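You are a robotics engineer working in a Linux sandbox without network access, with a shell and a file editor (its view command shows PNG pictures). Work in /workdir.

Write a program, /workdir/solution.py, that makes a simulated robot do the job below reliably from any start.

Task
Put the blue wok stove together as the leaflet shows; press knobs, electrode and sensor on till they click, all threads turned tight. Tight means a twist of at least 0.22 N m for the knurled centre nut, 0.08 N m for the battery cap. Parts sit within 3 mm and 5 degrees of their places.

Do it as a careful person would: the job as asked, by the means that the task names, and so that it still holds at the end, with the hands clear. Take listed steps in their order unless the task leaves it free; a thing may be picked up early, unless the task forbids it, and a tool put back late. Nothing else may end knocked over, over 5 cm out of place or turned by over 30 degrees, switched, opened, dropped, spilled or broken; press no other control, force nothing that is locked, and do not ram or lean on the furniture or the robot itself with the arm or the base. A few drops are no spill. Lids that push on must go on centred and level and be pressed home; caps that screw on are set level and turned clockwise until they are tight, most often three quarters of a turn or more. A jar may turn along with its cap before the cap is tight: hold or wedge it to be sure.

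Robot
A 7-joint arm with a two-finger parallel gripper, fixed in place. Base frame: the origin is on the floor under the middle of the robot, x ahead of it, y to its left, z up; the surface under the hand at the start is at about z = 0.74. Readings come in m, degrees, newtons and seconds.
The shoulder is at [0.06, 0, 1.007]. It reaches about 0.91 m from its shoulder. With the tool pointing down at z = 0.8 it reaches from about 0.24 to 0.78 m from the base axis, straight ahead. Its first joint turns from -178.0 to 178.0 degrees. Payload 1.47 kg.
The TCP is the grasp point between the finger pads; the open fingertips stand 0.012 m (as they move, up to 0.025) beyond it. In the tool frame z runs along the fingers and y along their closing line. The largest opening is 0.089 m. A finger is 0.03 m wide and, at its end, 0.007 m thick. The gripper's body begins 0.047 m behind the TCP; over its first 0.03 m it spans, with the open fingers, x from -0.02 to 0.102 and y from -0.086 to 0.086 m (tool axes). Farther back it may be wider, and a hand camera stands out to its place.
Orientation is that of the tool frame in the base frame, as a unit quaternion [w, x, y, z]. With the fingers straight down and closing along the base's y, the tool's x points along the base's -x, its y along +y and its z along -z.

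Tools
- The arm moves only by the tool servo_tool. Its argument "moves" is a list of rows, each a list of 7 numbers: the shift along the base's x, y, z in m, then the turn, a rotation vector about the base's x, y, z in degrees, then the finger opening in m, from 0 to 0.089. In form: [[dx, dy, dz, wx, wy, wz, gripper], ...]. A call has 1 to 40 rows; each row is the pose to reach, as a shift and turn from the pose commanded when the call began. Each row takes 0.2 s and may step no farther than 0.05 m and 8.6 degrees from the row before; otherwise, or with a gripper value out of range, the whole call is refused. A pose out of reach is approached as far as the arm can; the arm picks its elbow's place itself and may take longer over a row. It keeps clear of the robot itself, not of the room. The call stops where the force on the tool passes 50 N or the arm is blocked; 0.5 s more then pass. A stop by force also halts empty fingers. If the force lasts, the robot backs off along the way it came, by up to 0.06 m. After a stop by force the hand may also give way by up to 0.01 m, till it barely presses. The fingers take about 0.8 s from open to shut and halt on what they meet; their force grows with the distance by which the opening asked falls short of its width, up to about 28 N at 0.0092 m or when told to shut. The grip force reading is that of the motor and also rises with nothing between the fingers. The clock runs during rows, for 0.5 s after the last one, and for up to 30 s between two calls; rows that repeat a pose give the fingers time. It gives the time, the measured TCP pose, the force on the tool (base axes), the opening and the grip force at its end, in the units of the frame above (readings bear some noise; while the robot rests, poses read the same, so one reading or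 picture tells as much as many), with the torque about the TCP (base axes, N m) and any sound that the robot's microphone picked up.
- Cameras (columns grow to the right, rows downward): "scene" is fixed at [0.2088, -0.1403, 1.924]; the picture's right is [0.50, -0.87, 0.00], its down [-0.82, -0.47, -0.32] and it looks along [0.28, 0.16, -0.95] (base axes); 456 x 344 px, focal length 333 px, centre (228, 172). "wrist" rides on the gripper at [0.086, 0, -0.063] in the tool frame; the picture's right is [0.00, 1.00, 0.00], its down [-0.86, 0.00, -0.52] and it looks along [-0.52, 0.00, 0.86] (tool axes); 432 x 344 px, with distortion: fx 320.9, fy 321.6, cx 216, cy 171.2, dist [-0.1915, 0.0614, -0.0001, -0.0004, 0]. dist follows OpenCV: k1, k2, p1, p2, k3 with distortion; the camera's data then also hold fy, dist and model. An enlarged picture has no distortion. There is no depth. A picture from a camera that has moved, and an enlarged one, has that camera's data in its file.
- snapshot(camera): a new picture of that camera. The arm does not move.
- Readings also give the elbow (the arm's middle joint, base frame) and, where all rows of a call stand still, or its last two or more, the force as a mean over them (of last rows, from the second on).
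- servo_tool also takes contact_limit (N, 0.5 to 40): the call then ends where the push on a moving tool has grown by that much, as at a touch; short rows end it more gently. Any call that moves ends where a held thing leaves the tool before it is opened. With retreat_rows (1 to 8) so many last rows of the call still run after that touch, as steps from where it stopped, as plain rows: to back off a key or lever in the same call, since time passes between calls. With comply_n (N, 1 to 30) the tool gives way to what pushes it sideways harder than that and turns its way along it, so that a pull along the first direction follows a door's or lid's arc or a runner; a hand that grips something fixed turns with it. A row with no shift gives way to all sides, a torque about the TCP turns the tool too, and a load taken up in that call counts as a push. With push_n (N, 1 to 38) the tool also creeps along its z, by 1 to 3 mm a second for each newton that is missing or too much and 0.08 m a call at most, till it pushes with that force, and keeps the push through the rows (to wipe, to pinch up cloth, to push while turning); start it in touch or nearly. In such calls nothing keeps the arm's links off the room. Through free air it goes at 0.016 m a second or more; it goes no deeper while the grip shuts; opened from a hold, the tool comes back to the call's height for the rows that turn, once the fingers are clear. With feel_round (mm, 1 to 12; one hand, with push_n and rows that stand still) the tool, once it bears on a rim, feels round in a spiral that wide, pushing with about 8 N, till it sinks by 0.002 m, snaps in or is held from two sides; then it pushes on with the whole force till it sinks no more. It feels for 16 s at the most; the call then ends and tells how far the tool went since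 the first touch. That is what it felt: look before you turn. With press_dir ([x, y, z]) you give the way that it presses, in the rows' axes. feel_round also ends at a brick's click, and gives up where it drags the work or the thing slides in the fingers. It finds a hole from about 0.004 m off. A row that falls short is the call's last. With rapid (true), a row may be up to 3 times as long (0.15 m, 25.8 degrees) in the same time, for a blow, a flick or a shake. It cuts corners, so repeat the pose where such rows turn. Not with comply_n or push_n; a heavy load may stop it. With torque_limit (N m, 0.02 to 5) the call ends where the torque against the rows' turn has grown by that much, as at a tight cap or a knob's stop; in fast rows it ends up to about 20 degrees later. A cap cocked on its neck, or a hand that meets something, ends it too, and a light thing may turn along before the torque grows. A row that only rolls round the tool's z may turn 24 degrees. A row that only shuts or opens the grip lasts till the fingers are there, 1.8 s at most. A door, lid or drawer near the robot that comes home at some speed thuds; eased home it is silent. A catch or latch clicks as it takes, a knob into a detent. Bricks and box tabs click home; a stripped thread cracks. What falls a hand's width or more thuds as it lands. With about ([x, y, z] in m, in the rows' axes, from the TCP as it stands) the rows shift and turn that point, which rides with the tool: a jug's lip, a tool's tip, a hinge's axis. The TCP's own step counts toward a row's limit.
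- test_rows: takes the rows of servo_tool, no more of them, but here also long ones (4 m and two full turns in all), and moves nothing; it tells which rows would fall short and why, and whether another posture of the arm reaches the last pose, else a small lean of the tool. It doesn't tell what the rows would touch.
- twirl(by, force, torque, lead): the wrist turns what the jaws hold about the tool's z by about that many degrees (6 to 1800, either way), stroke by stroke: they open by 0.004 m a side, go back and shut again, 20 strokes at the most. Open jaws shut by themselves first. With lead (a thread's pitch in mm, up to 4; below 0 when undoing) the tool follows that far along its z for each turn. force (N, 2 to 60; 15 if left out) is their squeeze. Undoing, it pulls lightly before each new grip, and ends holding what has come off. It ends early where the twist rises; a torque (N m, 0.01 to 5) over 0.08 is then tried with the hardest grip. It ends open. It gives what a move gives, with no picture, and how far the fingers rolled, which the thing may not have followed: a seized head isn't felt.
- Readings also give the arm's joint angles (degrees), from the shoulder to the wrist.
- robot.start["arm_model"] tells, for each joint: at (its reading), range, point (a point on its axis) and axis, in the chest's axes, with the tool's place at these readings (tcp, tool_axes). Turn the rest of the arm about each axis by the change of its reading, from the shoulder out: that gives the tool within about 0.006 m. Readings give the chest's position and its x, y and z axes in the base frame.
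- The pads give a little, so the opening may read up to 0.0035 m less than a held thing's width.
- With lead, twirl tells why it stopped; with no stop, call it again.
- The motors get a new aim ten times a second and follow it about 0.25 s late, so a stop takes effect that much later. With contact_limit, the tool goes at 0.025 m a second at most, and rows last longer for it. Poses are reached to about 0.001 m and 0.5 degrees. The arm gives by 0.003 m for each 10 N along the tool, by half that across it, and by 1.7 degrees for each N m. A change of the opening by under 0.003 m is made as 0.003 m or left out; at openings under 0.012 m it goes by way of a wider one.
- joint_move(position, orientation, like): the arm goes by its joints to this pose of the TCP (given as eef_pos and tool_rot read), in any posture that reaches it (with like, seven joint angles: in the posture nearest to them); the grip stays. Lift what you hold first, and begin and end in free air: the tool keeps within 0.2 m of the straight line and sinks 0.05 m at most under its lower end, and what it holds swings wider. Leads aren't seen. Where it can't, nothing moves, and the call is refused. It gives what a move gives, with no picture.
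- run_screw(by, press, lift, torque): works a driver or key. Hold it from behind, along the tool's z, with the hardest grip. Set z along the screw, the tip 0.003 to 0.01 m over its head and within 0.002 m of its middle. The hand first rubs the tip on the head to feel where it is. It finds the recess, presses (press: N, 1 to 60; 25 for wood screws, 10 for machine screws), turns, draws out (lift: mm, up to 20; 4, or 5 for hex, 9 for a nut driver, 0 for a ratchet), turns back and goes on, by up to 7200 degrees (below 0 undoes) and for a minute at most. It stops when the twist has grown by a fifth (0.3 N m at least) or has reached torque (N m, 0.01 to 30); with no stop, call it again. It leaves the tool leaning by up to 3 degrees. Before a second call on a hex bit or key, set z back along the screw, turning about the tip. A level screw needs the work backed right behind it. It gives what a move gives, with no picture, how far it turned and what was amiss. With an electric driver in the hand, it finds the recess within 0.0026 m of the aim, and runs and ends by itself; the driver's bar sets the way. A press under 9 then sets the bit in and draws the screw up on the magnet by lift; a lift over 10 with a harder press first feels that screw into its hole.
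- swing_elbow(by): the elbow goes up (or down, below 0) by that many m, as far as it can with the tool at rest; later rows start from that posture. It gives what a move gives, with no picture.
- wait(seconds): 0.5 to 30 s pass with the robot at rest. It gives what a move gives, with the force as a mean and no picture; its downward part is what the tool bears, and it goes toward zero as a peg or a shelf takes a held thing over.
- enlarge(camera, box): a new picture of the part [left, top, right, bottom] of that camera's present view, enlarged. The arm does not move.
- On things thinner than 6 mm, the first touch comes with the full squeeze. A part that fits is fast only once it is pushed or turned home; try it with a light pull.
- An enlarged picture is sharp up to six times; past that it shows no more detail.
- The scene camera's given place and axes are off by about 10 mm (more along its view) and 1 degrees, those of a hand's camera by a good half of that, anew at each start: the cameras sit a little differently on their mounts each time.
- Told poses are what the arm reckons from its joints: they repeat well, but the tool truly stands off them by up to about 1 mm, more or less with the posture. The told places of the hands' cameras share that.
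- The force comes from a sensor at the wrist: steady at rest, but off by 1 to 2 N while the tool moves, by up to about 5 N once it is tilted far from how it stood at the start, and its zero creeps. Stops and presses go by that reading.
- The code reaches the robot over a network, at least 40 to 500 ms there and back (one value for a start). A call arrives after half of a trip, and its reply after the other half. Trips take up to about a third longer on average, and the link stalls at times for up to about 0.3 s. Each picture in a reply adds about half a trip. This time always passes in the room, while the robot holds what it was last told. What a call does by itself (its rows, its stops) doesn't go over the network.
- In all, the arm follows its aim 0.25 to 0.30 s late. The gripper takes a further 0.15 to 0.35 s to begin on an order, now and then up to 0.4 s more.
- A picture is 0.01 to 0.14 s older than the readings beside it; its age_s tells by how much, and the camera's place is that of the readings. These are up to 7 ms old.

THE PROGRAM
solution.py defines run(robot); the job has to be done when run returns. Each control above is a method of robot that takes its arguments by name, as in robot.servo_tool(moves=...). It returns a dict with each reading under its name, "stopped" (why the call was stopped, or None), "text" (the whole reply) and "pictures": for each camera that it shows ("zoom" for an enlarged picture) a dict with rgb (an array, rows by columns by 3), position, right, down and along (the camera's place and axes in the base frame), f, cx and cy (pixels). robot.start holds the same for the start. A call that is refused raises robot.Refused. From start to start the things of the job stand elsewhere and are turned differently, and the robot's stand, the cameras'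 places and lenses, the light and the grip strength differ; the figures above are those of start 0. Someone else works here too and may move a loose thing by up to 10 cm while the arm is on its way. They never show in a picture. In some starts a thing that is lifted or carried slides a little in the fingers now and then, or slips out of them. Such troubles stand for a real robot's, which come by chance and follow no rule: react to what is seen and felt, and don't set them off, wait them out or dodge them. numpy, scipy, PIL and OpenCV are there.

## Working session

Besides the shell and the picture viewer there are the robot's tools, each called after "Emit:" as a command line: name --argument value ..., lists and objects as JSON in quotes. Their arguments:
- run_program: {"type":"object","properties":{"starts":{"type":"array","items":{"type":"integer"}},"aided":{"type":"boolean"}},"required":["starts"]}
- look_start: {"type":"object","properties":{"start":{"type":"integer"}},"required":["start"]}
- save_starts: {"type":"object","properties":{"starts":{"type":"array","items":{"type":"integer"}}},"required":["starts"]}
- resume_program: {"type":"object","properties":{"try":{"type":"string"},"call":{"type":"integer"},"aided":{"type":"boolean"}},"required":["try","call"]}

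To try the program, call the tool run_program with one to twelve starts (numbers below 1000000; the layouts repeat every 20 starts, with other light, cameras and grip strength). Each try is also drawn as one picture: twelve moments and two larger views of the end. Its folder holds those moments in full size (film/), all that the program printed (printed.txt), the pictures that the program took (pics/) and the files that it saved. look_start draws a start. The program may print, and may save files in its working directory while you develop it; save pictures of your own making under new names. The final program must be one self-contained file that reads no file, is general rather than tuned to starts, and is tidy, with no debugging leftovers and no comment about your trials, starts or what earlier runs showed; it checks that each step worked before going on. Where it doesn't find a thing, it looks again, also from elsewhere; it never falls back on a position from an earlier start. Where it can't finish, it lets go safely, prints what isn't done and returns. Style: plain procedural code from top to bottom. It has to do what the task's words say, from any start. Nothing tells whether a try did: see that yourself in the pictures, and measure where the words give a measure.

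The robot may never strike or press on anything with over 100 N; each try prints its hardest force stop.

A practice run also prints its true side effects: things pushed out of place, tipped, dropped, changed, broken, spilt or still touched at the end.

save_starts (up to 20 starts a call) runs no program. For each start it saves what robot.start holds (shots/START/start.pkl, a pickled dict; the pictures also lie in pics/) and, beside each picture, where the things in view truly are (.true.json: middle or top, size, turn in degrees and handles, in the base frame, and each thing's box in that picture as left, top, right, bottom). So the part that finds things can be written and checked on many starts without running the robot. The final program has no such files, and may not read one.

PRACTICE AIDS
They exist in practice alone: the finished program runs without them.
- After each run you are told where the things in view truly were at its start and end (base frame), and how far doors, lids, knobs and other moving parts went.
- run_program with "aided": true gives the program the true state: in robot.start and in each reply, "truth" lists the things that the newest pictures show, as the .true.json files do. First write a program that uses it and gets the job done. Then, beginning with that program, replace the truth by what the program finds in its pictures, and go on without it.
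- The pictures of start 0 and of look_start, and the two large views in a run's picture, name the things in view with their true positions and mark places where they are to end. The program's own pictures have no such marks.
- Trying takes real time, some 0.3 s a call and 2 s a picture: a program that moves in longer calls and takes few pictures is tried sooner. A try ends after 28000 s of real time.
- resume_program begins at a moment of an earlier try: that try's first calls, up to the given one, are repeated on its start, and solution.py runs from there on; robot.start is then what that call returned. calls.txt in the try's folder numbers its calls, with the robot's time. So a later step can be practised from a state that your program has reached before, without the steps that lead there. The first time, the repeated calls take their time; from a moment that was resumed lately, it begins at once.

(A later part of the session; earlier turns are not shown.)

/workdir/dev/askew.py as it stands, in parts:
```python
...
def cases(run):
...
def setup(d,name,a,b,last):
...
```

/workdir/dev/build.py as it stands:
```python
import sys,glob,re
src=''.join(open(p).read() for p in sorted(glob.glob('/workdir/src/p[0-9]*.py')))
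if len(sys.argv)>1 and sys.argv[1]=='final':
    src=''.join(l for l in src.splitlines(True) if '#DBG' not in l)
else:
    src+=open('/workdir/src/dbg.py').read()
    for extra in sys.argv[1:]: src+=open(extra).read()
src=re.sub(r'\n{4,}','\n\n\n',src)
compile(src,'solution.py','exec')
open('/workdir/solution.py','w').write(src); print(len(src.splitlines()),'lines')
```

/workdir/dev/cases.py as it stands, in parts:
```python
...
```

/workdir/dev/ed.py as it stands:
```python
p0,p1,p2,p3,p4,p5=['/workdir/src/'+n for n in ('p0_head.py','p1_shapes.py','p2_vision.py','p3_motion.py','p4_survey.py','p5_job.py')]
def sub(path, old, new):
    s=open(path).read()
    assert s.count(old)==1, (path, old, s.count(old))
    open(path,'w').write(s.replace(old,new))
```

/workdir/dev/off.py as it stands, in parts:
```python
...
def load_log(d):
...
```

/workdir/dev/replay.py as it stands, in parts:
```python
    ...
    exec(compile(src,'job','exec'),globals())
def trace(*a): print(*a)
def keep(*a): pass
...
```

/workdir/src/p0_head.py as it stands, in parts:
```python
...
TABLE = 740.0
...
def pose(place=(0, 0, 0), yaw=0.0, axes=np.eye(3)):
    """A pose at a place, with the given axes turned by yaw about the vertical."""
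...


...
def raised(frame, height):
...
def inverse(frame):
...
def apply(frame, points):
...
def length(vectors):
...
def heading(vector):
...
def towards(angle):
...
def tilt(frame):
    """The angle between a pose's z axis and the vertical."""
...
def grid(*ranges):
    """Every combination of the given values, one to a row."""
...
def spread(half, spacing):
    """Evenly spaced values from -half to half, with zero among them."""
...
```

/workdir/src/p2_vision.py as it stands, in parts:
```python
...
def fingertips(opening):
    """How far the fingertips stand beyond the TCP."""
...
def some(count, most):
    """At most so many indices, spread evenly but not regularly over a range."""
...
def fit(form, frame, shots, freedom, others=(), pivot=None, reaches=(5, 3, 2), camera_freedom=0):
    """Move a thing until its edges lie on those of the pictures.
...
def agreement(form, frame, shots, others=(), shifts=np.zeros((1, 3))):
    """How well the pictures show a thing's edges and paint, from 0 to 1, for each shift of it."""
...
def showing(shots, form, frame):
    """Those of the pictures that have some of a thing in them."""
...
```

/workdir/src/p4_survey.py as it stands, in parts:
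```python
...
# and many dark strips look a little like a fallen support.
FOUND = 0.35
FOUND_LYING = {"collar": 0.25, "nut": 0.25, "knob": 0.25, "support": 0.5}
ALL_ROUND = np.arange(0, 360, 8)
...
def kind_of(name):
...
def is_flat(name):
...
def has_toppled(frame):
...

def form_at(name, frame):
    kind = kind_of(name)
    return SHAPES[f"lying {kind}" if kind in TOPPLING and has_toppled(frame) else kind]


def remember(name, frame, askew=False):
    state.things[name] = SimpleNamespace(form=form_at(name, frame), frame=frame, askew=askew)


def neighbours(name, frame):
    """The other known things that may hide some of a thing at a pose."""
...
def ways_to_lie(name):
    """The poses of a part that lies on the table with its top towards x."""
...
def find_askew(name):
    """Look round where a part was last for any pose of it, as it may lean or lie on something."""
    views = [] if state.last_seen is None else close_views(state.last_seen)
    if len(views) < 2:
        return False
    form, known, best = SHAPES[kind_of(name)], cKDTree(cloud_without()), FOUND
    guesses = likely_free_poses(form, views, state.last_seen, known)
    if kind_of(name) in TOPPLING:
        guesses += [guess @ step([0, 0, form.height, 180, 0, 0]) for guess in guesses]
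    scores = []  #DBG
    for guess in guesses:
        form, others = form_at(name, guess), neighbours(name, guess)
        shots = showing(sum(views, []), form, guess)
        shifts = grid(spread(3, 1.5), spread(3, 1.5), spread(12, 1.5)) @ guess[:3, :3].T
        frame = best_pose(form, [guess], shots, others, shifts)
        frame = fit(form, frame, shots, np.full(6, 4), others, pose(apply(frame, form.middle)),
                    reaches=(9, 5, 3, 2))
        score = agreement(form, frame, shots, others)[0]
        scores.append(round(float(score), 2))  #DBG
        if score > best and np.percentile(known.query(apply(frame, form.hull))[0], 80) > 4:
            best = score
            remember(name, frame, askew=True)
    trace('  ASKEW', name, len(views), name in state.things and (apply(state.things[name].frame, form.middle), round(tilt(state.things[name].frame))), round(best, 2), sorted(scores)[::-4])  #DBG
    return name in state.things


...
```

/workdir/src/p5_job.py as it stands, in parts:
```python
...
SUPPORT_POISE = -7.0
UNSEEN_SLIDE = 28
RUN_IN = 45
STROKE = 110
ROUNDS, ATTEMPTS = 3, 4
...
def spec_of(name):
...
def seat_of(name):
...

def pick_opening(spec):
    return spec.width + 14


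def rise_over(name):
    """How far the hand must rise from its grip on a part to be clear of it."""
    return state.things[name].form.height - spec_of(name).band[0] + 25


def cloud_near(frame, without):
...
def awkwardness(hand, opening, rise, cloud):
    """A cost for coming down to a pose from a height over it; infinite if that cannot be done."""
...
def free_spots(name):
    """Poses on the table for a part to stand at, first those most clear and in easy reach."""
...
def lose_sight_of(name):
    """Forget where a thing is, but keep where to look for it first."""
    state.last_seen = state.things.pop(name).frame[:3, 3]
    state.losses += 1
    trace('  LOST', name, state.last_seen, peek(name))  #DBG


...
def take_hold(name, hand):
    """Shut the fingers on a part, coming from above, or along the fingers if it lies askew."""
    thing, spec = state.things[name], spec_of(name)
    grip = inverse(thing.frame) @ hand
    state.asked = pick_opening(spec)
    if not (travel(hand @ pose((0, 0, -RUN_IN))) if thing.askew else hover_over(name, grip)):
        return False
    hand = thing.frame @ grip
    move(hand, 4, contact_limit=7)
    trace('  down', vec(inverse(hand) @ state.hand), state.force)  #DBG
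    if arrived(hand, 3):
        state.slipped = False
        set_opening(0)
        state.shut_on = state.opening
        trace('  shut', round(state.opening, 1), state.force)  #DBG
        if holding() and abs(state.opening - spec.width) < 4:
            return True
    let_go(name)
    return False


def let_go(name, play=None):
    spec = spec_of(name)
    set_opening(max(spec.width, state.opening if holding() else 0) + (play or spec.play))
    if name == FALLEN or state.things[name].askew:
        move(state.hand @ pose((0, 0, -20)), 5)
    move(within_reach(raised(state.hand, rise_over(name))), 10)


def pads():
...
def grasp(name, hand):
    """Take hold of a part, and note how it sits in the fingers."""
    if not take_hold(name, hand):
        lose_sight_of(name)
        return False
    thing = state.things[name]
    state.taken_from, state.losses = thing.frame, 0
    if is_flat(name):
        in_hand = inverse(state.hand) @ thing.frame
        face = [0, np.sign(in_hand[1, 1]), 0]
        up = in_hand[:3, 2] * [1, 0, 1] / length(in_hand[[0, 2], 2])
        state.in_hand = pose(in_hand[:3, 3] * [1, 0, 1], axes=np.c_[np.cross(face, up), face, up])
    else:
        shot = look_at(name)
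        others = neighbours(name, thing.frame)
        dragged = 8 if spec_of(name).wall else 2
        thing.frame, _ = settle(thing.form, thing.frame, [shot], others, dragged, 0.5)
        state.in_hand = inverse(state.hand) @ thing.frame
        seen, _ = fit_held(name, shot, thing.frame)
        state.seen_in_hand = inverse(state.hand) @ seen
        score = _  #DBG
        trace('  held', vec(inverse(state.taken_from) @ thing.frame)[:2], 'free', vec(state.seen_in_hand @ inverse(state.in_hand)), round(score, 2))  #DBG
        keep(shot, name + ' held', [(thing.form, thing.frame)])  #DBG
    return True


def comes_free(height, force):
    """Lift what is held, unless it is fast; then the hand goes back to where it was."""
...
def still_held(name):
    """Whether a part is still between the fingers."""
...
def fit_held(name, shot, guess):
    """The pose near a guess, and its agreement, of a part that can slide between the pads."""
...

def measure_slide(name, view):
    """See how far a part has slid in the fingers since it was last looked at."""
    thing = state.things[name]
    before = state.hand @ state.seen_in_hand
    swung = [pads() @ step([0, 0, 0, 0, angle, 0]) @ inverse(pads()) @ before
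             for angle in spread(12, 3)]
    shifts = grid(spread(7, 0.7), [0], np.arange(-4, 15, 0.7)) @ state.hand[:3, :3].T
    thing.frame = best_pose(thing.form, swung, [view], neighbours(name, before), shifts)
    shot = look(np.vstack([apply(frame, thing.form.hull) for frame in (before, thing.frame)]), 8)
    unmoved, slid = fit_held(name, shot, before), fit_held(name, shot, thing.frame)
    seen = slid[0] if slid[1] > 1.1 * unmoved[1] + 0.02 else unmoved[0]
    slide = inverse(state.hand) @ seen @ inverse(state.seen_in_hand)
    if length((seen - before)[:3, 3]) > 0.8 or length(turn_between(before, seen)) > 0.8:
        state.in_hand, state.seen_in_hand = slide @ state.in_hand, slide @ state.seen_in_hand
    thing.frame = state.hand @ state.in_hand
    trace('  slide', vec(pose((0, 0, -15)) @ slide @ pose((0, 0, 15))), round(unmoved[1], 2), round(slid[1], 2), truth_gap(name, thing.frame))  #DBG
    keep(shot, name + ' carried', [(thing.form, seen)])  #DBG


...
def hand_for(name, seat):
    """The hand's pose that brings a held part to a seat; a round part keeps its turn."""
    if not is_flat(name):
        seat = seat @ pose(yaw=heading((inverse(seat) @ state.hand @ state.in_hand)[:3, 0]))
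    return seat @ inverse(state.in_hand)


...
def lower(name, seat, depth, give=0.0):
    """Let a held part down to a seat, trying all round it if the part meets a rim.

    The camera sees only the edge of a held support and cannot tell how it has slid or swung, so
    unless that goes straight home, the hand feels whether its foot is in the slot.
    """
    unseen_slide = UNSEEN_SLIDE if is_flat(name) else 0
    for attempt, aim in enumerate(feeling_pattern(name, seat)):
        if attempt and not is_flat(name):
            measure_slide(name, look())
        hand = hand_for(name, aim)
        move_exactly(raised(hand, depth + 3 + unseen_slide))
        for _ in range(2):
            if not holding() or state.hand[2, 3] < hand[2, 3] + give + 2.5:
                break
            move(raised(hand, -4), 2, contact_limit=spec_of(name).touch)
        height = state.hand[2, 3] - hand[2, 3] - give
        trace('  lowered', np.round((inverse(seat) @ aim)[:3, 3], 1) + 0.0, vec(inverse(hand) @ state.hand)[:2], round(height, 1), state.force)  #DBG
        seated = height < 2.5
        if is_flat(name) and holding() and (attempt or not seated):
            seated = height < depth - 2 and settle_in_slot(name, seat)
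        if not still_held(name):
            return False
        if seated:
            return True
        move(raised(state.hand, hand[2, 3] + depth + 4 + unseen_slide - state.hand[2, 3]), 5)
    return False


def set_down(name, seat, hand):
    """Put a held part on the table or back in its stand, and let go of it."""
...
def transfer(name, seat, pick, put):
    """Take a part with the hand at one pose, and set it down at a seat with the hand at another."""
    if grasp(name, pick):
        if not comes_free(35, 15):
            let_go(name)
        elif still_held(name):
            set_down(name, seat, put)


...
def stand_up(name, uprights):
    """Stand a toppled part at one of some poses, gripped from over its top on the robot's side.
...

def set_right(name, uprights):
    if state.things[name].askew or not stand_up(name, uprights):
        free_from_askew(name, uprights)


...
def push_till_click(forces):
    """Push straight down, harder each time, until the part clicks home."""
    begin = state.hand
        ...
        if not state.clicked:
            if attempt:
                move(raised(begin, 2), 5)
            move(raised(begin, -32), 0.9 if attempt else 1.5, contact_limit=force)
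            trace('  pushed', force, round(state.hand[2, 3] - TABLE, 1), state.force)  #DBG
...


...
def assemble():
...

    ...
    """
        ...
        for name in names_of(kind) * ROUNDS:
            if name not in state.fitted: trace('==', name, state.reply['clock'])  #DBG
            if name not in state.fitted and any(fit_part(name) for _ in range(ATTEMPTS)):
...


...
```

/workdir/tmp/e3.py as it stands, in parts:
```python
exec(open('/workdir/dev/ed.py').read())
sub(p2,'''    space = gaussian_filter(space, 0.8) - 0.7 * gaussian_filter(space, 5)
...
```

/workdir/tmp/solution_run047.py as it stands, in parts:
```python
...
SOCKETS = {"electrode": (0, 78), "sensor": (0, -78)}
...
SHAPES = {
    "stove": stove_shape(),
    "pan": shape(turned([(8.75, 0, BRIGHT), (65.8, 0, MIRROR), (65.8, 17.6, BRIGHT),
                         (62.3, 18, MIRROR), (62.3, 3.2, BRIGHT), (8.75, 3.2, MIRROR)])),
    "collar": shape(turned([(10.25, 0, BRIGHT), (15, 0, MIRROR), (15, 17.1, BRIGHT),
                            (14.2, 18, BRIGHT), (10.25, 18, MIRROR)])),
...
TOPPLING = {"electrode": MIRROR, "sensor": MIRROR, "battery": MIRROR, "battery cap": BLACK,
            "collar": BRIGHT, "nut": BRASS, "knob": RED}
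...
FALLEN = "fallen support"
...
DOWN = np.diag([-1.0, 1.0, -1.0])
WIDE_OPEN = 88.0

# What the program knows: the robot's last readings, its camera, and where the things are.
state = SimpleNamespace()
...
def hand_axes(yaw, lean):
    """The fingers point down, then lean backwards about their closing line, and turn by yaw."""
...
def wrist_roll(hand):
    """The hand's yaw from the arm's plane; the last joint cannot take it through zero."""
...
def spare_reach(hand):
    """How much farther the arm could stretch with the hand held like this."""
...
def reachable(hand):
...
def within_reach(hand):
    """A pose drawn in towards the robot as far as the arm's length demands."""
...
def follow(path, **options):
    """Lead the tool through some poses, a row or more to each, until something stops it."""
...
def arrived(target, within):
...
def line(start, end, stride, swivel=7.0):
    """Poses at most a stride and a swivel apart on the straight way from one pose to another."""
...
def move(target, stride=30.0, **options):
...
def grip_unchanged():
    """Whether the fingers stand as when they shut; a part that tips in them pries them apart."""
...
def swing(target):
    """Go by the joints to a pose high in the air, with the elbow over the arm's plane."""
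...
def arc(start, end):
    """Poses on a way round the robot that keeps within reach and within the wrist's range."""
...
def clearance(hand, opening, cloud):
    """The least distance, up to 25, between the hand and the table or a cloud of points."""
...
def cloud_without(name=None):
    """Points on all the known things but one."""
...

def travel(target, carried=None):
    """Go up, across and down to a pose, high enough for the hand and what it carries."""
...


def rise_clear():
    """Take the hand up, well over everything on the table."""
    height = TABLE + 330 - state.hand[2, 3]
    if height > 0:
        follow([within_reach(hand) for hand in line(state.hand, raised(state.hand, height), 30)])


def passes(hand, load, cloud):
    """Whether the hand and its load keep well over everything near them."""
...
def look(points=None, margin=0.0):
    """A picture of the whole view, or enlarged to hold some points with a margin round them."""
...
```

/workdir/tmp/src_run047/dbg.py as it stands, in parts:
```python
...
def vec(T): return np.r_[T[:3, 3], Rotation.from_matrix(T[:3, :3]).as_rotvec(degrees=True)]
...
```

View /workdir/tmp/o.png

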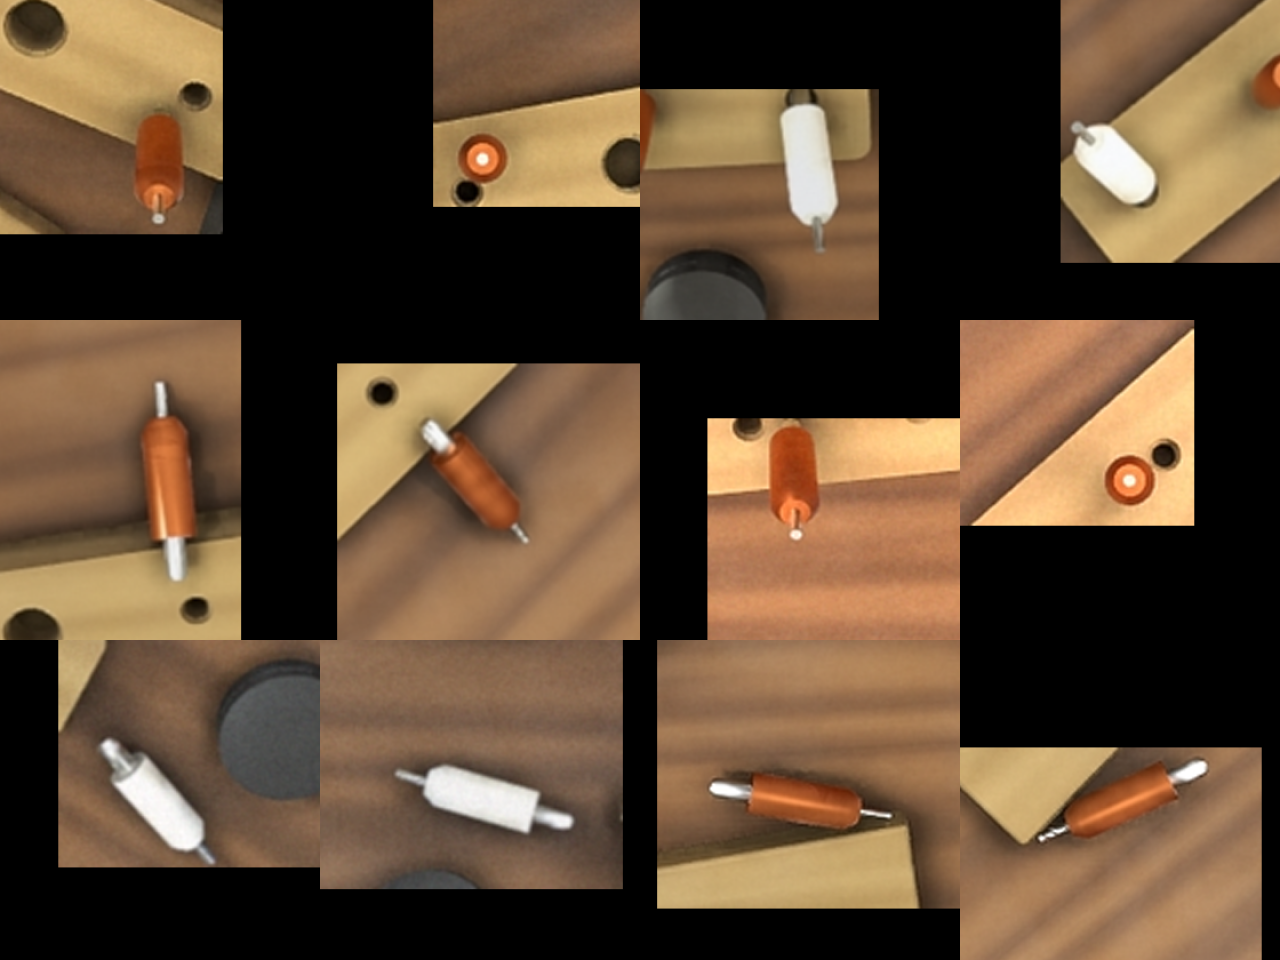

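```bash
cd /workdir && cat > tmp/e.py <<'EOF'
exec(open('/workdir/dev/ed.py').read())
sub(p4, '''    form, known, best = SHAPES[kind_of(name)], cKDTree(cloud_without()), FOUND
''', '''    form, known, best = SHAPES[kind_of(name)], cKDTree(cloud_without()), FOUND_ASKEW
''')
sub(p4, '''        form, others = form_at(name, guess), neighbours(name, guess)
        shots = showing(sum(views, []), form, guess)
''', '''        shots, others = showing(sum(views, []), form, guess), neighbours(name, guess)
''')
sub(p4, '''FOUND = 0.35
''', '''FOUND, FOUND_ASKEW = 0.35, 0.2
''')
sub(p4, '''def form_at(name, frame):
    kind = kind_of(name)
    return SHAPES[f"lying {kind}" if kind in TOPPLING and has_toppled(frame) else kind]


def remember(name, frame, askew=False):
    state.things[name] = SimpleNamespace(form=form_at(name, frame), frame=frame, askew=askew)
''', '''def remember(name, frame, askew=False):
    kind = kind_of(name)
    form = SHAPES[f"lying {kind}" if kind in TOPPLING and has_toppled(frame) else kind]
    state.things[name] = SimpleNamespace(form=form, frame=frame, askew=askew)
''')
EOF
python3 tmp/e.py; time OMP_NUM_THREADS=1 python3 dev/cases.py 050 051 | grep -v support
cat > dev/why.py <<'EOF'
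import sys; args=sys.argv[1:]; sys.argv=sys.argv[:1]
exec(open('/workdir/dev/askew.py').read())
from collections import Counter
C=pickle.load(open('/workdir/tmp/cases.pkl','rb'))
def load_case(c):
    state.things={}; state.fitted=[]
    for k,f in c['things'].items(): remember(k,f)
    state.first_places=np.float32([t.frame[:2,3] for t in state.things.values()])
    remember(c['name'],c['frame'],True)
EOF
cat > tmp/t2.py <<'EOF'
exec(open('/workdir/dev/why.py').read())
def way_out(name,grips,seats):
    frame,opening=state.things[name].frame,pick_opening(spec_of(name)); near=cloud_near(frame,name); why=Counter()
    for g in grips:
        h=frame@g; slant,cant=180-tilt(h),np.degrees(np.arcsin(min(1,abs(h[2,1]))))
        if slant>58: why['slant']+=1
        elif cant>32: why['cant']+=1
        elif clearance(h,opening,near[:0])<.7: why['table']+=1
        elif clearance(h,opening,near)<.7:
            why['hit '+','.join(k for k,t in state.things.items() if k!=name and clearance(h,opening,apply(t.frame,t.form.hull))<.7)]+=1
        elif clearance(raised(h,30),opening,near)<.7: why['hit30']+=1
        elif any(clearance(h@pose((0,0,-b)),opening,near)<.7 for b in range(10,45,10)): why['runin']+=1
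        elif not reachable(h) or not reachable(raised(h,45)): why['reach %d roll %d'%(round(spare_reach(raised(h,45)),-1),round(wrist_roll(h),-1))]+=1
        else: why['ok']+=1
    print('    ',name,dict(why)); return (np.inf,)
for i in (12,16,19,27,31,10,2,4,18):
    c=C[i]; load_case(c); print(i,c['d'],c['name'],np.round(c['true']),c['tilt'],[k[-1] for k in state.things if is_flat(k)])
    (recover_support if is_flat(c['name']) else recover_round_part)(c['name'])
EOF
python3 tmp/t2.py
```

```text
0 050_start10 sensor [ 507. -183.   26.] 90 -> (92, 1.2)
3 050_start9 electrode [ 550. -231.   18.] 128 -> (128, 1.3)
7 051_start10 sensor [ 522. -237.   48.] 0 -> (0, 0.7)
8 051_start10 sensor [501.  55.  81.] 171 -> (172, 1.1)
11 051_start11 electrode [ 168. -408.   13.] 114 -> (115, 1.7)
13 051_start12 electrode [ 394. -279.   38.] 28 -> (28, 2.2)
14 051_start12 sensor [ 341. -330.   14.] 117 -> (117, 1.9)
15 051_start12 sensor [ 579. -119.    7.] 90 -> False
17 051_start13 sensor [ 411. -284.   48.] 0 -> (0, 2.6)
18 051_start14 electrode [430.  20.   7.] 90 -> (90, 1.1)
20 051_start15 electrode [464.  52.  53.] 90 -> False
22 051_start15 sensor [ 386. -333.   48.] 0 -> (0, 1.1)
23 051_start15 sensor [449. -86.  47.] 90 -> False
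28 051_start8 electrode [  50. -448.   26.] 90 -> (90, 1.1)
30 051_start8 sensor [ 137. -518.    6.] 90 -> (91, 0.5)
12 051_start12 support 1 [ 620. -330.  803.] 11 ['2', '3', '4', '1']
     support 1 {'hit support 2,support 3': 109, 'hit support 2': 29}
     fallen support {'slant': 44, 'hit30': 12}
16 051_start13 support 1 [ 657. -373.  814.] 24 ['2', '3', '4', '1']
     support 1 {'hit support 2': 138}
     fallen support {'slant': 44, 'hit support 3,support 4': 2, 'reach -10 roll 260': 2, 'reach 0 roll 260': 2, 'reach 0 roll 80': 2, 'reach -10 roll 80': 2, 'hit support 3': 2}
19 051_start14 support 2 [ 670. -118.  804.] 4 ['3', '4', '1', '2']
     support 2 {'hit support 1': 132, 'hit30': 6}
     fallen support {'slant': 44, 'hit support 1': 4, 'hit support 3,support 4': 6, 'hit support 3': 2}
27 051_start15 support 3 [ 707. -352.  775.] 76 ['1', '4', '2', '3']
     support 3 {'slant': 94, 'reach -250 roll 210': 5, 'reach -230 roll 210': 5, 'reach -210 roll 210': 5, 'reach -190 roll 210': 5, 'reach -170 roll 210': 5, 'reach -150 roll 210': 4, 'reach -250 roll 30': 5, 'reach -230 roll 30': 5, 'reach -210 roll 30': 5}
     fallen support {'slant': 56}
31 051_start9 support 1 [ 713. -272.  796.] 106 ['2', '3', '4', '1']
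     support 1 {'slant': 134, 'table': 4}
     fallen support {'slant': 56}
10 051_start11 support 1 [ 583. -411.  763.] 84 ['2', '3', '4', '1']
     support 1 {'slant': 138}
     fallen support {'slant': 32, 'cant': 24}
2 050_start8 support 1 [ 182. -567.  822.] 19 ['2', '3', '4', '1']
     support 1 {'ok': 84, 'reach 0 roll 40': 2, 'reach -20 roll 40': 2, 'reach -10 roll 40': 3, 'reach 10 roll 40': 1, 'reach -40 roll 40': 3, 'reach -30 roll 40': 3, 'reach -60 roll 40': 2, 'reach -50 roll 40': 3, 'reach -70 roll 40': 4, 'reach -90 roll 40': 2, 'reach -80 roll 40': 4, 'reach -100 roll 40': 4, 'reach -110 roll 40': 1, 'reach 0 roll 220': 2, 'reach -20 roll 220': 2, 'reach -10 roll 220': 3, 'reach 10 roll 220': 1, 'reach -40 roll 220': 3, 'reach -30 roll 220': 3, 'reach -60 roll 220': 2, 'reach -50 roll 220': 3, 'reach -70 roll 220': 1}
     fallen support {'slant': 44, 'hit support 2': 12}
4 051_start10 support 1 [ 658. -287.  814.] 24 ['2', '3', '4', '1']
     support 1 {'hit support 3': 136, 'ok': 2}
     fallen support {'slant': 44, 'hit support 2,support 4': 2, 'ok': 6, 'hit30': 2, 'hit support 2': 2}
18 051_start14 electrode [430.  20. 747.] 90 ['2', '3', '4', '1']
     electrode {'slant': 1999, 'cant': 81, 'table': 140, 'hit sensor,burner cap': 1, 'hit burner cap': 9, 'hit stove,burner cap': 2}
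real	3m18.291s
user	6m23.542s
sys	0m6.615s
```

```bash
cd /workdir && cp -r src tmp/src_051 && cat > tmp/e.py <<'EOF'
exec(open('/workdir/dev/ed.py').read())
def between(path,a,b,new):
    s=open(path).read(); i=s.index(a); j=s.index(b,i); open(path,'w').write(s[:i]+new+s[j:])
between(p3,'def travel(target','def rise_clear','''def legs_to(target, carried):
    """The way up, across and down to a pose, high enough for the hand and what it carries."""
    cloud = cloud_without(carried)
    load = np.zeros((1, 3))
    if carried:
        load = apply(state.in_hand, state.things[carried].form.hull)
        load = load[some(len(load), 150)]
    for height in max(state.hand[2, 3], target[2, 3]) + np.arange(0, 300, 15):
        start, end = (raised(hand, height - hand[2, 3]) for hand in (state.hand, target))
        way = arc(start, end)
        if all(passes(hand, load, cloud) for hand in way[1:-1]):
            break
    trace('   travel at', round(height - TABLE), len(way))  #DBG
    up = line(state.hand, start, 20 if carried else 35) if height > state.hand[2, 3] + 1 else []
    down = line(end, target, 30) if height > target[2, 3] + 1 else []
    up, way, down = ([within_reach(hand) for hand in leg] for leg in (up, way, down))
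    legs = [up, way, down + [target]] if carried else [up + way + down + [target]]
    return [leg for leg in legs if leg]


def travel(target, carried=None):
    """Go over the things to a pose, in another posture if the arm falls short in this one."""
    for attempt in range(2):
        if attempt:
            rise_clear()
            swing(within_reach(raised(target, max(0, CLEAR_HEIGHT - target[2, 3]))))
        for leg in legs_to(target, carried):
            if follow(leg)["stopped"] or (carried and not grip_unchanged()):
                trace('   INTERRUPTED', vec(inverse(target) @ state.hand), state.opening)  #DBG
                return False
            if not arrived(leg[-1], 15):
                break
        if not arrived(target, 2): trace('   NOT ARRIVED', vec(inverse(target) @ state.hand), state.reply['joint angles'])  #DBG
        if arrived(target, 4):
            return True
    return False


''')
sub(p3,'    height = TABLE + 330 - state.hand[2, 3]\n','    height = CLEAR_HEIGHT - state.hand[2, 3]\n')
sub(p3,'WIDE_OPEN = 88.0\n','WIDE_OPEN = 88.0\nCLEAR_HEIGHT = TABLE + 330\n')

sub(p5,'''def pick_opening(spec):
    return spec.width + 14
''','''def pick_opening(name):
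    return spec_of(name).width + (8 if state.things[name].askew else 14)
''')
s=open(p5).read().replace('pick_opening(spec_of(name))','pick_opening(name)').replace('pick_opening(spec)','pick_opening(name)'); open(p5,'w').write(s)
sub(p5,'''    state.last_seen = state.things.pop(name).frame[:3, 3]
    state.losses += 1
''','''    place = state.things.pop(name).frame[:3, 3]
    state.last_seen = state.last_seen if state.losses else place
    state.losses += 1
''')
sub(p5,"trace('  LOST', name, state.last_seen,","trace('  LOST', name, place,")
sub(p5,'''    """Forget where a thing is, but keep where to look for it first."""''','''    """Forget where a thing is, but keep where it first went missing, to look there again."""''')
sub(p5,'''            if name not in state.fitted: trace''','''            state.losses = 0
            if name not in state.fitted: trace''')
sub(p5,'''        move(state.hand @ pose((0, 0, -20)), 5)
''','''        move(backed_off(state.hand, RUN_IN), 5)
''')
sub(p5,"travel(hand @ pose((0, 0, -RUN_IN)))","travel(backed_off(hand, RUN_IN))")
sub(p5,'''def rise_over(name):''','''def backed_off(hand, distance):
    return hand @ pose((0, 0, -distance))


def rise_over(name):''')
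sub(p5,'''    state.taken_from, state.losses = thing.frame, 0
    if is_flat(name):
''','''    state.taken_from, state.losses, state.seen_in_hand = thing.frame, 0, None
    if thing.askew:
        state.in_hand = inverse(hand) @ thing.frame
    elif is_flat(name):
''')
sub(p5,'''        seen, _ = fit_held(name, shot, thing.frame)
        state.seen_in_hand = inverse(state.hand) @ seen
        score = _  #DBG
        trace('  held', vec(inverse(state.taken_from) @ thing.frame)[:2], 'free', vec(state.seen_in_hand @ inverse(state.in_hand)), round(score, 2))  #DBG
''','''        if not has_toppled(thing.frame):
            state.seen_in_hand = inverse(state.hand) @ fit_held(name, shot, thing.frame)[0]
        trace('  held', vec(inverse(state.taken_from) @ thing.frame)[:2], round(_, 2))  #DBG
''')
sub(p5,'''def measure_slide(name, view):
    """See how far a part has slid in the fingers since it was last looked at."""
    thing = state.things[name]
''','''def measure_slide(name, view=None):
    """See how far a part has slid in the fingers, if it is held so that this can be seen."""
    if state.seen_in_hand is None:
        return
    thing, view = state.things[name], view or look()
''')
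sub(p5,'''        if attempt and not is_flat(name):
            measure_slide(name, look())
''','''        if attempt:
            measure_slide(name)
''')
sub(p5,'''    if not is_flat(name):
        measure_slide(name, look())
''','''    measure_slide(name)
''')
sub(p5,'''    if not is_flat(name):
        measure_slide(name, view)
''','''    measure_slide(name, view)
''')
sub(p5,'''    if grasp(name, pick):
        if not comes_free(35, 15):
            let_go(name)
        elif still_held(name):
            set_down(name, seat, put)
''','''    if not grasp(name, pick):
        return
    askew = state.things[name].askew
    if not comes_free(FIRST_LIFT if askew else 35, 15):
        let_go(name)
        return
    if askew:
        move(backed_off(state.hand, RUN_IN), 5, contact_limit=15)
    if still_held(name):
        set_down(name, seat, put)
''')
sub(p5,'RUN_IN = 45\n','RUN_IN, FIRST_LIFT = 40, 12\n')
between(p5,'def way_out(','def set_right(','''def free_grips(name):
    """All sorts of ways to hold a part that lies askew, each with a cost for a poor hold."""
    thing, spec = state.things[name], spec_of(name)
    if name == FALLEN:
        pinches = [pose((0, 0, z), yaw) for z in (50, 66) for yaw in (90, -90)]
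    elif is_flat(name):
        pinches = [pose(place, yaw) for yaw in (0, 180)
                   for place in ((SUPPORT_POISE, 0, 88), (-35, 0, 86), (0, 0, 60), (0, 0, 40))]
    else:
        level = heading(thing.frame[2, :3])
        pinches = [pose(yaw=level + yaw) @ pose((0, side * spec.wall, np.mean(spec.band)))
                   for yaw in range(0, 360, 15) for side in ((1, -1) if spec.wall else [0])]
    return [(abs(shift) / 5 + 20 / depth,
             pinch @ pose(axes=hand_axes(0, lean)) @ pose((shift, 0, depth - fingertips(spec.width))))
            for pinch in pinches
            for lean, shift, depth in grid(spread(168, 12), (-11, 0, 11), (1.5, 5, 10))]


def way_out(name, seats):
    """The seat and hand poses of the best way to take a part that lies askew to one of some seats."""
    thing, opening = state.things[name], pick_opening(name)

    def cost(hand, cloud):
        slant = 180 - tilt(hand)
        if slant > 56 or abs(hand[2, 1]) > 0.6:
            return np.inf
        way = [hand] + [backed_off(raised(hand, lift), back)
                        for lift in (0, FIRST_LIFT) for back in (RUN_IN, 25, 10)]
        if not all(reachable(aim) and clearance(aim, opening, cloud) > 0.7 for aim in way):
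            return np.inf
        return awkwardness(hand, opening, 0, cloud[:0]) + slant / 15 + 8 * abs(hand[2, 1])

    near = cloud_near(thing.frame, name)
    picks = [(poor + cost(thing.frame @ grip, near), grip) for poor, grip in free_grips(name)]
    picks = [(effort, grip) for effort, grip in sorted(picks, key=lambda pick: pick[0])
             if effort < np.inf and clearance(raised(grip, 2 * TABLE), opening, raised_hull) > 0.7]
    return picks


''')
EOF
echo draft
```

```text
draft
```

```bash
cd /workdir && python3 - <<'EOF'
s=open('/workdir/tmp/e.py').read()
i=s.index("between(p5,'def way_out(")
s=s[:i]+'''between(p5,'def way_out(','# ---------------------------------------------------------------------------------------------\\n# Fitting and fastening',\'\'\'def free_grips(name):
    """All sorts of ways to hold a part that lies askew, each with a cost for a small hold."""
    spec = spec_of(name)
    if name == FALLEN:
        pinches = [pose((0, 0, z), yaw) for z in (50, 66) for yaw in (90, -90)]
    elif is_flat(name):
        pinches = [pose((x, 0, z), yaw) for yaw in (0, 180)
                   for x, z in ((SUPPORT_POISE, 88), (0, 65), (0, 45))]
    else:
        level = heading(state.things[name].frame[2, :3])
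        pinches = [pose(yaw=level + yaw) @ pose((0, side * spec.wall, np.mean(spec.band)))
                   for yaw in range(0, 360, 15) for side in ((1, -1) if spec.wall else [0])]
    grips, band = [], np.array(spec.band) - np.mean(spec.band)
    for lean, shift, depth in grid(spread(168, 12), (-12, 0, 12), (-3, 1, 5, 10)):
        grip = pose(axes=hand_axes(0, lean)) @ pose((shift, 0, depth - fingertips(spec.width)))
        hold = purchase(backed_off(grip, 2), band, spec.width)
        grips += [(abs(shift) / 6 + 30 / hold, pinch @ grip) for pinch in pinches if hold >= 4]
    return grips


def is_steep(hand):
    return tilt(hand) > 124 and abs(hand[2, 1]) < 0.6


def slant_cost(hand, opening, cloud):
    """A cost for reaching in to a pose along the fingers and out again; infinite if it is barred."""
    gap = 16
    for lift, back in grid((0, FIRST_LIFT), (0, RUN_IN, 25, 12)):
        aim = backed_off(raised(hand, lift), back)
        gap = min(gap, clearance(aim, opening, cloud)) if reachable(aim) else 0
        if gap < 0.7:
            return np.inf
    roll = abs(wrist_roll(hand) - 180)
    return 12 / gap + roll / 120 + (180 - tilt(hand)) / 15 + 8 * abs(hand[2, 1])


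def way_out(name, seats):
    """The cost, seat and hand poses of the best way to take a part that lies askew to a seat."""
    thing, opening = state.things[name], pick_opening(name)
    near, own = cloud_near(thing.frame, name), apply(thing.frame, thing.form.hull)
    picks = []
    for cost, grip in free_grips(name):
        hand = thing.frame @ grip
        if is_steep(hand) and clearance(hand, opening, own) > 0.7:
            picks.append((cost + slant_cost(hand, opening, near), grip))
    picks = sorted((pick for pick in picks if pick[0] < np.inf), key=lambda pick: pick[0])
    ways = [(np.inf,)]
    for extra, seat in seats:
        near = cloud_near(seat, name)
        for cost, grip in [(cost, grip) for cost, grip in picks if is_steep(seat @ grip)][:30]:
            cost += extra + slant_cost(seat @ grip, opening, near)
            ways.append((cost, seat, thing.frame @ grip, seat @ grip))
    best = min(ways, key=lambda way: way[0])
    trace('  WAY OUT', name, len(picks), round(best[0], 1), len(best) > 1 and (np.round(best[1][:3, 3]).tolist(), round(tilt(best[1])), round(180 - tilt(best[2])), round(180 - tilt(best[3])), np.round(apply(inverse(thing.frame) @ best[2], [0, 0, fingertips(spec_of(name).width)])).tolist()))  #DBG
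    return best


def free_from_askew(name, uprights):
    """Stand a part that lies askew at one of some poses, or else lay it flat on the table.

    Tells if there is a way to do either.
    """
    state.things[name].askew = True
    seats = [(0, seat) for seat in uprights]
    if kind_of(name) in (FALLEN, *TOPPLING):
        spot, middle = free_spots(name)[0][:2, 3], state.things[name].form.height / 2
        seats += [(6, pose((*spot, 0), yaw) @ pose((-middle, 0, 0)) @ rest)
                  for yaw in range(0, 360, 20) for rest in ways_to_lie(name)]
    _, *way = way_out(name, seats)
    if way:
        transfer(name, *way)
    return bool(way)


def set_right(name, uprights):
    lies_flat = not state.things[name].askew
    return (lies_flat and stand_up(name, uprights)) or free_from_askew(name, uprights)


def recover_round_part(name):
    """Stand a probe in its socket, or another round part on the table; tells if there is a way."""
    if name in SOCKETS:
        place = raised(seat_of(name), spec_of(name).give)
    else:
        place = raised(free_spots(name)[0], 3.5)
    if not set_right(name, [place @ pose(yaw=yaw) for yaw in range(0, 360, 10)]):
        return False
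    if name in state.things and name not in SOCKETS and not has_toppled(state.things[name].frame):
        lose_sight_of(name)
    return True


def recover_support(name):
    """Stand a support in the rack or in its own slot; tells if there is a way.

    Held by its leg, it goes only as deep into that slot as the shield allows.
    """
    seat = seat_of(name)
    in_rack = [state.things["rack"].frame @ place @ pose(yaw=yaw)
               for place in open_rack_places() for yaw in (0, 180)]
    if state.things[name].askew and free_from_askew(name, in_rack + [seat]):
        return True
    state.things[FALLEN] = state.things.pop(name)
    has_way = set_right(FALLEN, in_rack + [raised(seat, 14)])
    if FALLEN in state.things:
        thing = state.things[name] = state.things.pop(FALLEN)
        if length((thing.frame - raised(seat, 14))[:3, 3]) < 1:
            thing.frame = seat
    return has_way


def nudge(name):
    """Push a part that cannot be gripped towards open table, with the tips of the shut fingers."""
    thing, chance = state.things[name], np.random.default_rng(state.losses)
    cloud, own = cloud_near(thing.frame, name), apply(thing.frame, thing.form.hull)
    known, pushes = cKDTree(cloud_without(name)[:, :2]), []
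    for point in chance.choice(own, 1500):
        ahead, aside = towards(chance.uniform(0, 360)), chance.uniform([-9, -9, -5], [9, 9, -2])
        yaw = heading(ahead) + 90 * chance.integers(4)
        hand = raised(pose(point + aside, yaw, DOWN), fingertips(0))
        way = [pose(ahead * distance) @ hand for distance in range(-30, 41, 10)]
        if (reachable(raised(way[0], 40)) and reachable(way[-1]) and clearance(hand, 0, own) == 0
                and min(clearance(raised(way[0], height), 0, own) for height in (0, 20, 40)) > 3
                and all(clearance(aim, 0, cloud) > 1.5 for aim in way + [raised(way[0], 40)])):
            pushes.append((known.query((own + 50 * ahead)[:, :2])[0].mean(), way[0], way[-1]))
    trace('  NUDGE', name, len(pushes), pushes and [np.round(np.r_[p[0], p[1][:3, 3] - own.mean(0), heading((p[2] - p[1])[:, 3])]).tolist() for p in [max(pushes, key=lambda push: push[0])]])  #DBG
    if pushes:
        _, begin, end = max(pushes, key=lambda push: push[0])
        set_opening(0)
        if travel(raised(begin, 40)) and not move(begin, 4, contact_limit=5)["stopped"]:
            move(end, 4, contact_limit=5)
            move(begin, 10, contact_limit=5)
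        rise_clear()


\'\'\')
sub(p5,\'\'\'    if is_flat(name):
        recover_support(name)
    else:
        recover_round_part(name)
    return False
\'\'\',\'\'\'    has_way = recover_support(name) if is_flat(name) else recover_round_part(name)
    if not has_way and state.losses > 1:
        nudge(name)
    return False
\'\'\')
sub(p5,\'\'\'        x, _, z = apply(inverse(grip), grid([0], [0], np.arange(*spec.band, 0.5))).T
        purchase = 0.5 * np.sum((np.abs(x) < 14.5) & (z < fingertips(spec.width)))
        if purchase >= 4:
            grips.append((abs(lean) / 4 + abs(shift) / 4 + abs(cant) + 20 / purchase, grip))
\'\'\',\'\'\'        hold = purchase(grip, spec.band, spec.width)
        if hold >= 4:
            grips.append((abs(lean) / 4 + abs(shift) / 4 + abs(cant) + 20 / hold, grip))
\'\'\')
sub(p5,\'\'\'def grips_for(\'\'\',\'\'\'def purchase(grip, band, width):
    """How much of a stretch of the z axis lies between the pads."""
    x, _, z = apply(inverse(grip), grid([0], [0], np.arange(*band, 0.5))).T
    return 0.5 * np.sum((np.abs(x) < 14.5) & (z < fingertips(width)))


def grips_for(\'\'\')
sub(p4,\'\'\'    height, rolls = (3, (90, -90)) if is_flat(name) else (SHAPES[kind_of(name)].radius, [0])
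\'\'\',\'\'\'    form = SHAPES[kind_of(name)]
    height, rolls = (3, (90, -90)) if form is SHAPES["support"] else (form.radius, [0])
\'\'\')
'''
open('/workdir/tmp/e.py','w').write(s)
EOF
python3 tmp/e.py && python3 dev/build.py final && python3 dev/lint.py 100
cat > tmp/t2.py <<'EOF'
exec(open('/workdir/dev/why.py').read())
def transfer(*a): pass
def set_opening(*a): raise StopIteration
for i,c in enumerate(C):
    if c['frame'] is None or args and str(i) not in args: continue
    load_case(c); state.losses=2; t=time.time(); print(i,c['d'],c['name'],np.round(c['true']),c['tilt'])
    try:
        if not (recover_support if is_flat(c['name']) else recover_round_part)(c['name']): nudge(c['name'])
    except StopIteration: pass
    print('        %.0f s'%(time.time()-t))
EOF
sed -i 's/def trace(\*a): print(\*a)/def trace(*a): print(*a)\npeek=lambda n: ""/' dev/replay.py; python3 tmp/t2.py 2>&1 | paste -sd' ' | sed -E 's/ +/ /g; s/ ([0-9]+ s) / \1\n/g; s/\.0,/,/g; s/\.0\]/]/g' | cut -c1-260
```

```text
2325 lines
undefined set()
state never read set() never set set()
1979 101 """A cost for reaching in to a pose along the fingers and out again; i
0 050_start10 sensor [ 507. -183. 766.] 90 WAY OUT sensor 136 18.5 ([503, 56, 794], 0, 52, 48, [-3, -2, 29]) 3 s
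1 050_start10 support 1 [ 639. -281. 765.] 69 WAY OUT support 1 53 12.7 ([587, 212, 780], 0, 49, 24, [-11, 0, 79]) 0 s
2 050_start8 support 1 [ 182. -567. 822.] 19 WAY OUT support 1 104 9.9 ([531, -304, 780], 0, 19, 0, [-7, 0, 87]) 1 s
3 050_start9 electrode [ 550. -231. 758.] 128 WAY OUT electrode 68 inf False NUDGE electrode 489 [[43, -1, -51, 37, 77]] 4 s
4 051_start10 support 1 [ 658. -287. 814.] 24 WAY OUT support 1 0 inf False WAY OUT fallen support 14 11.4 ([587, 213, 794], 0, 7, 36, [0, 4, 35]) 1 s
5 051_start10 support 2 [ 636. -263. 802.] 6 WAY OUT support 2 184 3.4 ([641, -299, 752], 0, 6, 0, [-7, -0, 78]) 1 s
6 051_start10 support 2 [ 631. -298. 770.] 87 WAY OUT support 2 252 8.1 ([584, 51, 780], 0, 27, 48, [-7, 0, 58]) 1 s
7 051_start10 sensor [ 522. -237. 788.] 0 WAY OUT sensor 1929 3.5 ([503, 56, 794], 0, 0, 0, [0, 0, 22]) 6 s
8 051_start10 sensor [501. 55. 821.] 171 WAY OUT sensor 1795 inf False NUDGE sensor 646 [[9, -1, 33, 50, -90]] 7 s
9 051_start11 support 1 [ 243. -626. 814.] 24 WAY OUT support 1 22 17.8 ([565, -339, 780], 0, 27, 12, [4, -0, 93]) 0 s
10 051_start11 support 1 [ 583. -411. 763.] 84 WAY OUT support 1 0 inf False WAY OUT fallen support 0 inf False NUDGE support 1 56 [[29, -6, 12, 34, -129]] 2 s
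11 051_start11 electrode [ 168. -408. 753.] 114 WAY OUT electrode 75 inf False NUDGE electrode 224 [[50, -41, 31, 34, -39]] 2 s
12 051_start12 support 1 [ 620. -330. 803.] 11 WAY OUT support 1 0 inf False WAY OUT fallen support 0 inf False NUDGE support 1 0 [] 2 s
13 051_start12 electrode [ 394. -279. 778.] 28 WAY OUT electrode 1791 6.2 ([533, 107, 794], 0, 16, 12, [-1, 0, 27]) 7 s
14 051_start12 sensor [ 341. -330. 754.] 117 WAY OUT sensor 79 inf False NUDGE sensor 266 [[69, 44, -3, 33, 177]] 2 s
16 051_start13 support 1 [ 657. -373. 814.] 24 WAY OUT support 1 26 15.9 ([609, 117, 780], 0, 28, 12, [4, 0, 93]) 0 s
17 051_start13 sensor [ 411. -284. 788.] 0 WAY OUT sensor 2030 3.5 ([523, -39, 794], 0, 0, 0, [-0, -0, 22]) 6 s
18 051_start14 electrode [430. 20. 747.] 90 WAY OUT electrode 3 inf False NUDGE electrode 131 [[24, -27, -22, 28, 36]] 2 s
19 051_start14 support 2 [ 670. -118. 804.] 4 WAY OUT support 2 0 inf False WAY OUT fallen support 1 20.3 ([591, 149, 794], 0, 21, 24, [-0, -11, 44]) 1 s
21 051_start15 support 2 [ 617. -326. 775.] 75 WAY OUT support 2 181 8.5 ([573, -61, 780], 0, 39, 36, [-13, 0, 80]) 1 s
22 051_start15 sensor [ 386. -333. 788.] 0 WAY OUT sensor 1993 3.5 ([492, -61, 794], 0, 0, 0, [-0, -0, 22]) 6 s
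24 051_start15 support 1 [ 639. -308. 814.] 24 WAY OUT support 1 16 19.5 ([568, 100, 780], 0, 34, 24, [3, -0, 96]) 0 s
25 051_start15 support 3 [ 632. -360. 782.] 70 WAY OUT support 3 150 8.9 ([407, 95, 780], 0, 35, 36, [-13, -0, 80]) 1 s
26 051_start15 support 2 [ 679. -318. 802.] 6 WAY OUT support 2 168 5.2 ([658, -323, 752], 0, 6, 12, [-9, -0, 78]) 1 s
27 051_start15 support 3 [ 707. -352. 775.] 76 WAY OUT support 3 4 inf False WAY OUT fallen support 0 inf False NUDGE support 3 1 [[50, -96, -18, 21, 20]] 1 s
28 051_start8 electrode [ 50. -448. 766.] 90 WAY OUT electrode 5 inf False NUDGE electrode 217 [[29, -32, 15, 27, -13]] 3 s
29 051_start8 support 2 [ 185. -510. 754.] 104 WAY OUT support 2 0 inf False WAY OUT fallen support 4 18.6 ([213, -557, 752], 0, 56, 48, [0, -4, 54]) 0 s
30 051_start8 sensor [ 137. -518. 746.] 90 WAY OUT sensor 0 inf False NUDGE sensor 1 [[28, -41, -26, 19, 47]] 2 s
31 051_start9 support 1 [ 713. -272. 796.] 106 WAY OUT support 1 4 inf False WAY OUT fallen support 0 inf False NUDGE support 1 11 [[64, -88, -19, 27, 9]] 1 s
```

```bash
cd /workdir && cat > tmp/t3.py <<'EOF'
exec(open('/workdir/dev/why.py').read())
for i in (12,16,19,9,4,24):
    c=C[i]; views=setup(c['d'],c['name'],c['a'],c['b'],c['last']); P=load_log(c['d'])['pictures'][c['a']:c['b']]
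    T={tuple(t['centre']):t for p in P for t in p['truth'] or [] if t['name']=='pan support'}.values()
    print(i,[(np.round(np.array(t['centre'])*1000).tolist(),t['tilt']) for t in T])
    for k,th in state.things.items():
        if is_flat(k) or k=='rack':
            shots=showing(sum(views,[]),th.form,th.frame); others=neighbours(k,th.frame)
            f=fit(th.form,th.frame,shots,(3,3,0,0,0,2) if k=='rack' else (2,2,0,4,4,2),others,reaches=(14,9,5,3,2))
            print('   ',k,np.round(apply(f,th.form.middle)),round(tilt(f),1),np.round(vec(inverse(th.frame)@f),1),round(agreement(th.form,th.frame,shots,others)[0],2),round(agreement(th.form,f,shots,others)[0],2)); th.frame=f
    find_askew(c['name'])
EOF
python3 tmp/t3.py
```

```text
12 [([620.0, -330.0, 803.0], 11), ([614.0, -340.0, 804.0], 5), ([609.0, -372.0, 803.0], 0), ([604.0, -408.0, 803.0], 0)]
    rack [ 607. -352.  757.] 0.0 [0.3 0.4 0.  0.  0.  0.1] 0.62 0.64
    support 2 [ 616. -337.  804.] 2.6 [-0.6 -2.5 -0.1 -0.7  2.4 -0.6] 0.21 0.37
    support 3 [ 610. -371.  803.] 0.8 [ 1.3  0.6 -0.   0.1 -0.7  0.1] 0.59 0.61
    support 4 [ 606. -406.  803.] 0.7 [ 1.3  0.5 -0.   0.  -0.7  0.6] 0.68 0.71
  ASKEW support 1 7 (array([ 620.46, -328.04,  798.71]), 13) 0.46 [0.46, 0.4, 0.27]
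16 [([706.0, -295.0, 803.0], 0), ([687.0, -326.0, 803.0], 0), ([657.0, -373.0, 814.0], 24), ([648.0, -391.0, 803.0], 5)]
    rack [ 671. -341.  757.] 0.0 [-0.4  0.4  0.   0.   0.   0. ] 0.62 0.62
    support 2 [ 647. -392.  803.] 1.1 [ 0.5 -2.6 -0.  -0.6 -1.  -1.6] 0.27 0.33
    support 3 [ 686. -329.  803.] 0.3 [ 0.7  0.2 -0.   0.1 -0.3 -0.2] 0.61 0.63
    support 4 [ 704. -298.  803.] 0.4 [ 0.9  0.3 -0.   0.1 -0.4 -0.3] 0.6 0.6
  ASKEW support 1 7 (array([ 654.32, -377.72,  812.95]), 21) 0.61 [0.61, 0.54, 0.05]
19 [([665.0, -108.0, 802.0], 6), ([670.0, -118.0, 804.0], 4), ([678.0, -180.0, 803.0], 0), ([682.0, -216.0, 803.0], 0)]
    rack [ 671. -163.  757.] 0.0 [ 1.   0.3 -0.   0.   0.   0.1] 0.55 0.6
    support 3 [ 679. -181.  803.] 0.5 [ 1.1 -0.  -0.  -0.1 -0.5  0.3] 0.53 0.55
    support 4 [ 683. -216.  803.] 0.5 [ 1.   0.1 -0.  -0.1 -0.5  0.3] 0.61 0.62
    support 1 [ 666. -108.  801.] 6.1 [ 0.1 -0.8 -0.  -2.7 -0.3 -0. ] 0.28 0.57
  ASKEW support 2 7 (array([ 671.18, -117.64,  802.89]), 3) 0.58 [0.58, 0.58, 0.43]
9 [([243.0, -626.0, 814.0], 24), ([229.0, -640.0, 803.0], 5), ([207.0, -663.0, 803.0], 0), ([181.0, -689.0, 803.0], 0)]
    rack [ 214. -646.  757.] 0.0 [-0.2  1.   0.   0.   0.   0.1] 0.55 0.55
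    support 2 [ 228. -639.  802.] 5.0 [-0.3  1.8 -1.1  5.   0.2  0.1] 0.32 0.52
    support 3 [ 205. -663.  803.] 0.4 [ 0.8  0.5 -0.  -0.2 -0.4 -0. ] 0.6 0.66
    support 4 [ 180. -688.  803.] 0.6 [ 1.1  0.1 -0.  -0.4 -0.5  0.2] 0.62 0.69
  ASKEW support 1 7 (array([ 242.1 , -625.51,  813.26]), 24) 0.71 [0.71, 0.7, 0.7]
4 [([693.0, -202.0, 803.0], 0), ([679.0, -235.0, 803.0], 0), ([658.0, -287.0, 814.0], 24), ([650.0, -305.0, 803.0], 5)]
    rack [ 668. -251.  757.] 0.0 [-1.   0.4  0.   0.   0.   0. ] 0.61 0.61
    support 2 [ 680. -236.  803.] 0.7 [ 1.   0.3  0.   0.  -0.7  0. ] 0.65 0.67
    support 3 [ 651. -305.  803.] 2.9 [-0.8 -0.9 -0.2  2.8  0.6 -4.3] 0.28 0.38
    support 4 [ 695. -203.  803.] 1.1 [ 1.5  1.   0.   0.5 -1.  -0. ] 0.59 0.61
  ASKEW support 1 7 (array([ 659.08, -287.63,  813.44]), 24) 0.66 [0.66, 0.66, 0.66]
24 [([639.0, -308.0, 814.0], 24), ([676.0, -324.0, 804.0], 5), ([645.0, -359.0, 803.0], 0), ([649.0, -395.0, 803.0], 0)]
    rack [ 637. -343.  757.] 0.0 [-0.6  0.8  0.   0.   0.  -0.1] 0.53 0.54
    support 3 [ 644. -360.  803.] 0.3 [-0.4  1.4 -0.   0.3  0.1 -0.1] 0.49 0.6
    support 4 [ 648. -396.  803.] 0.4 [-0.5  1.3 -0.   0.3  0.2  0.1] 0.55 0.64
    support 2 [ 675. -324.  803.] 5.6 [-1.1 -1.5 -0.1 -4.8  0.5 -0.2] 0.18 0.46
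  ASKEW support 1 7 (array([ 638.49, -308.13,  813.97]), 24) 0.64 [0.64, 0.63, 0.63]
```

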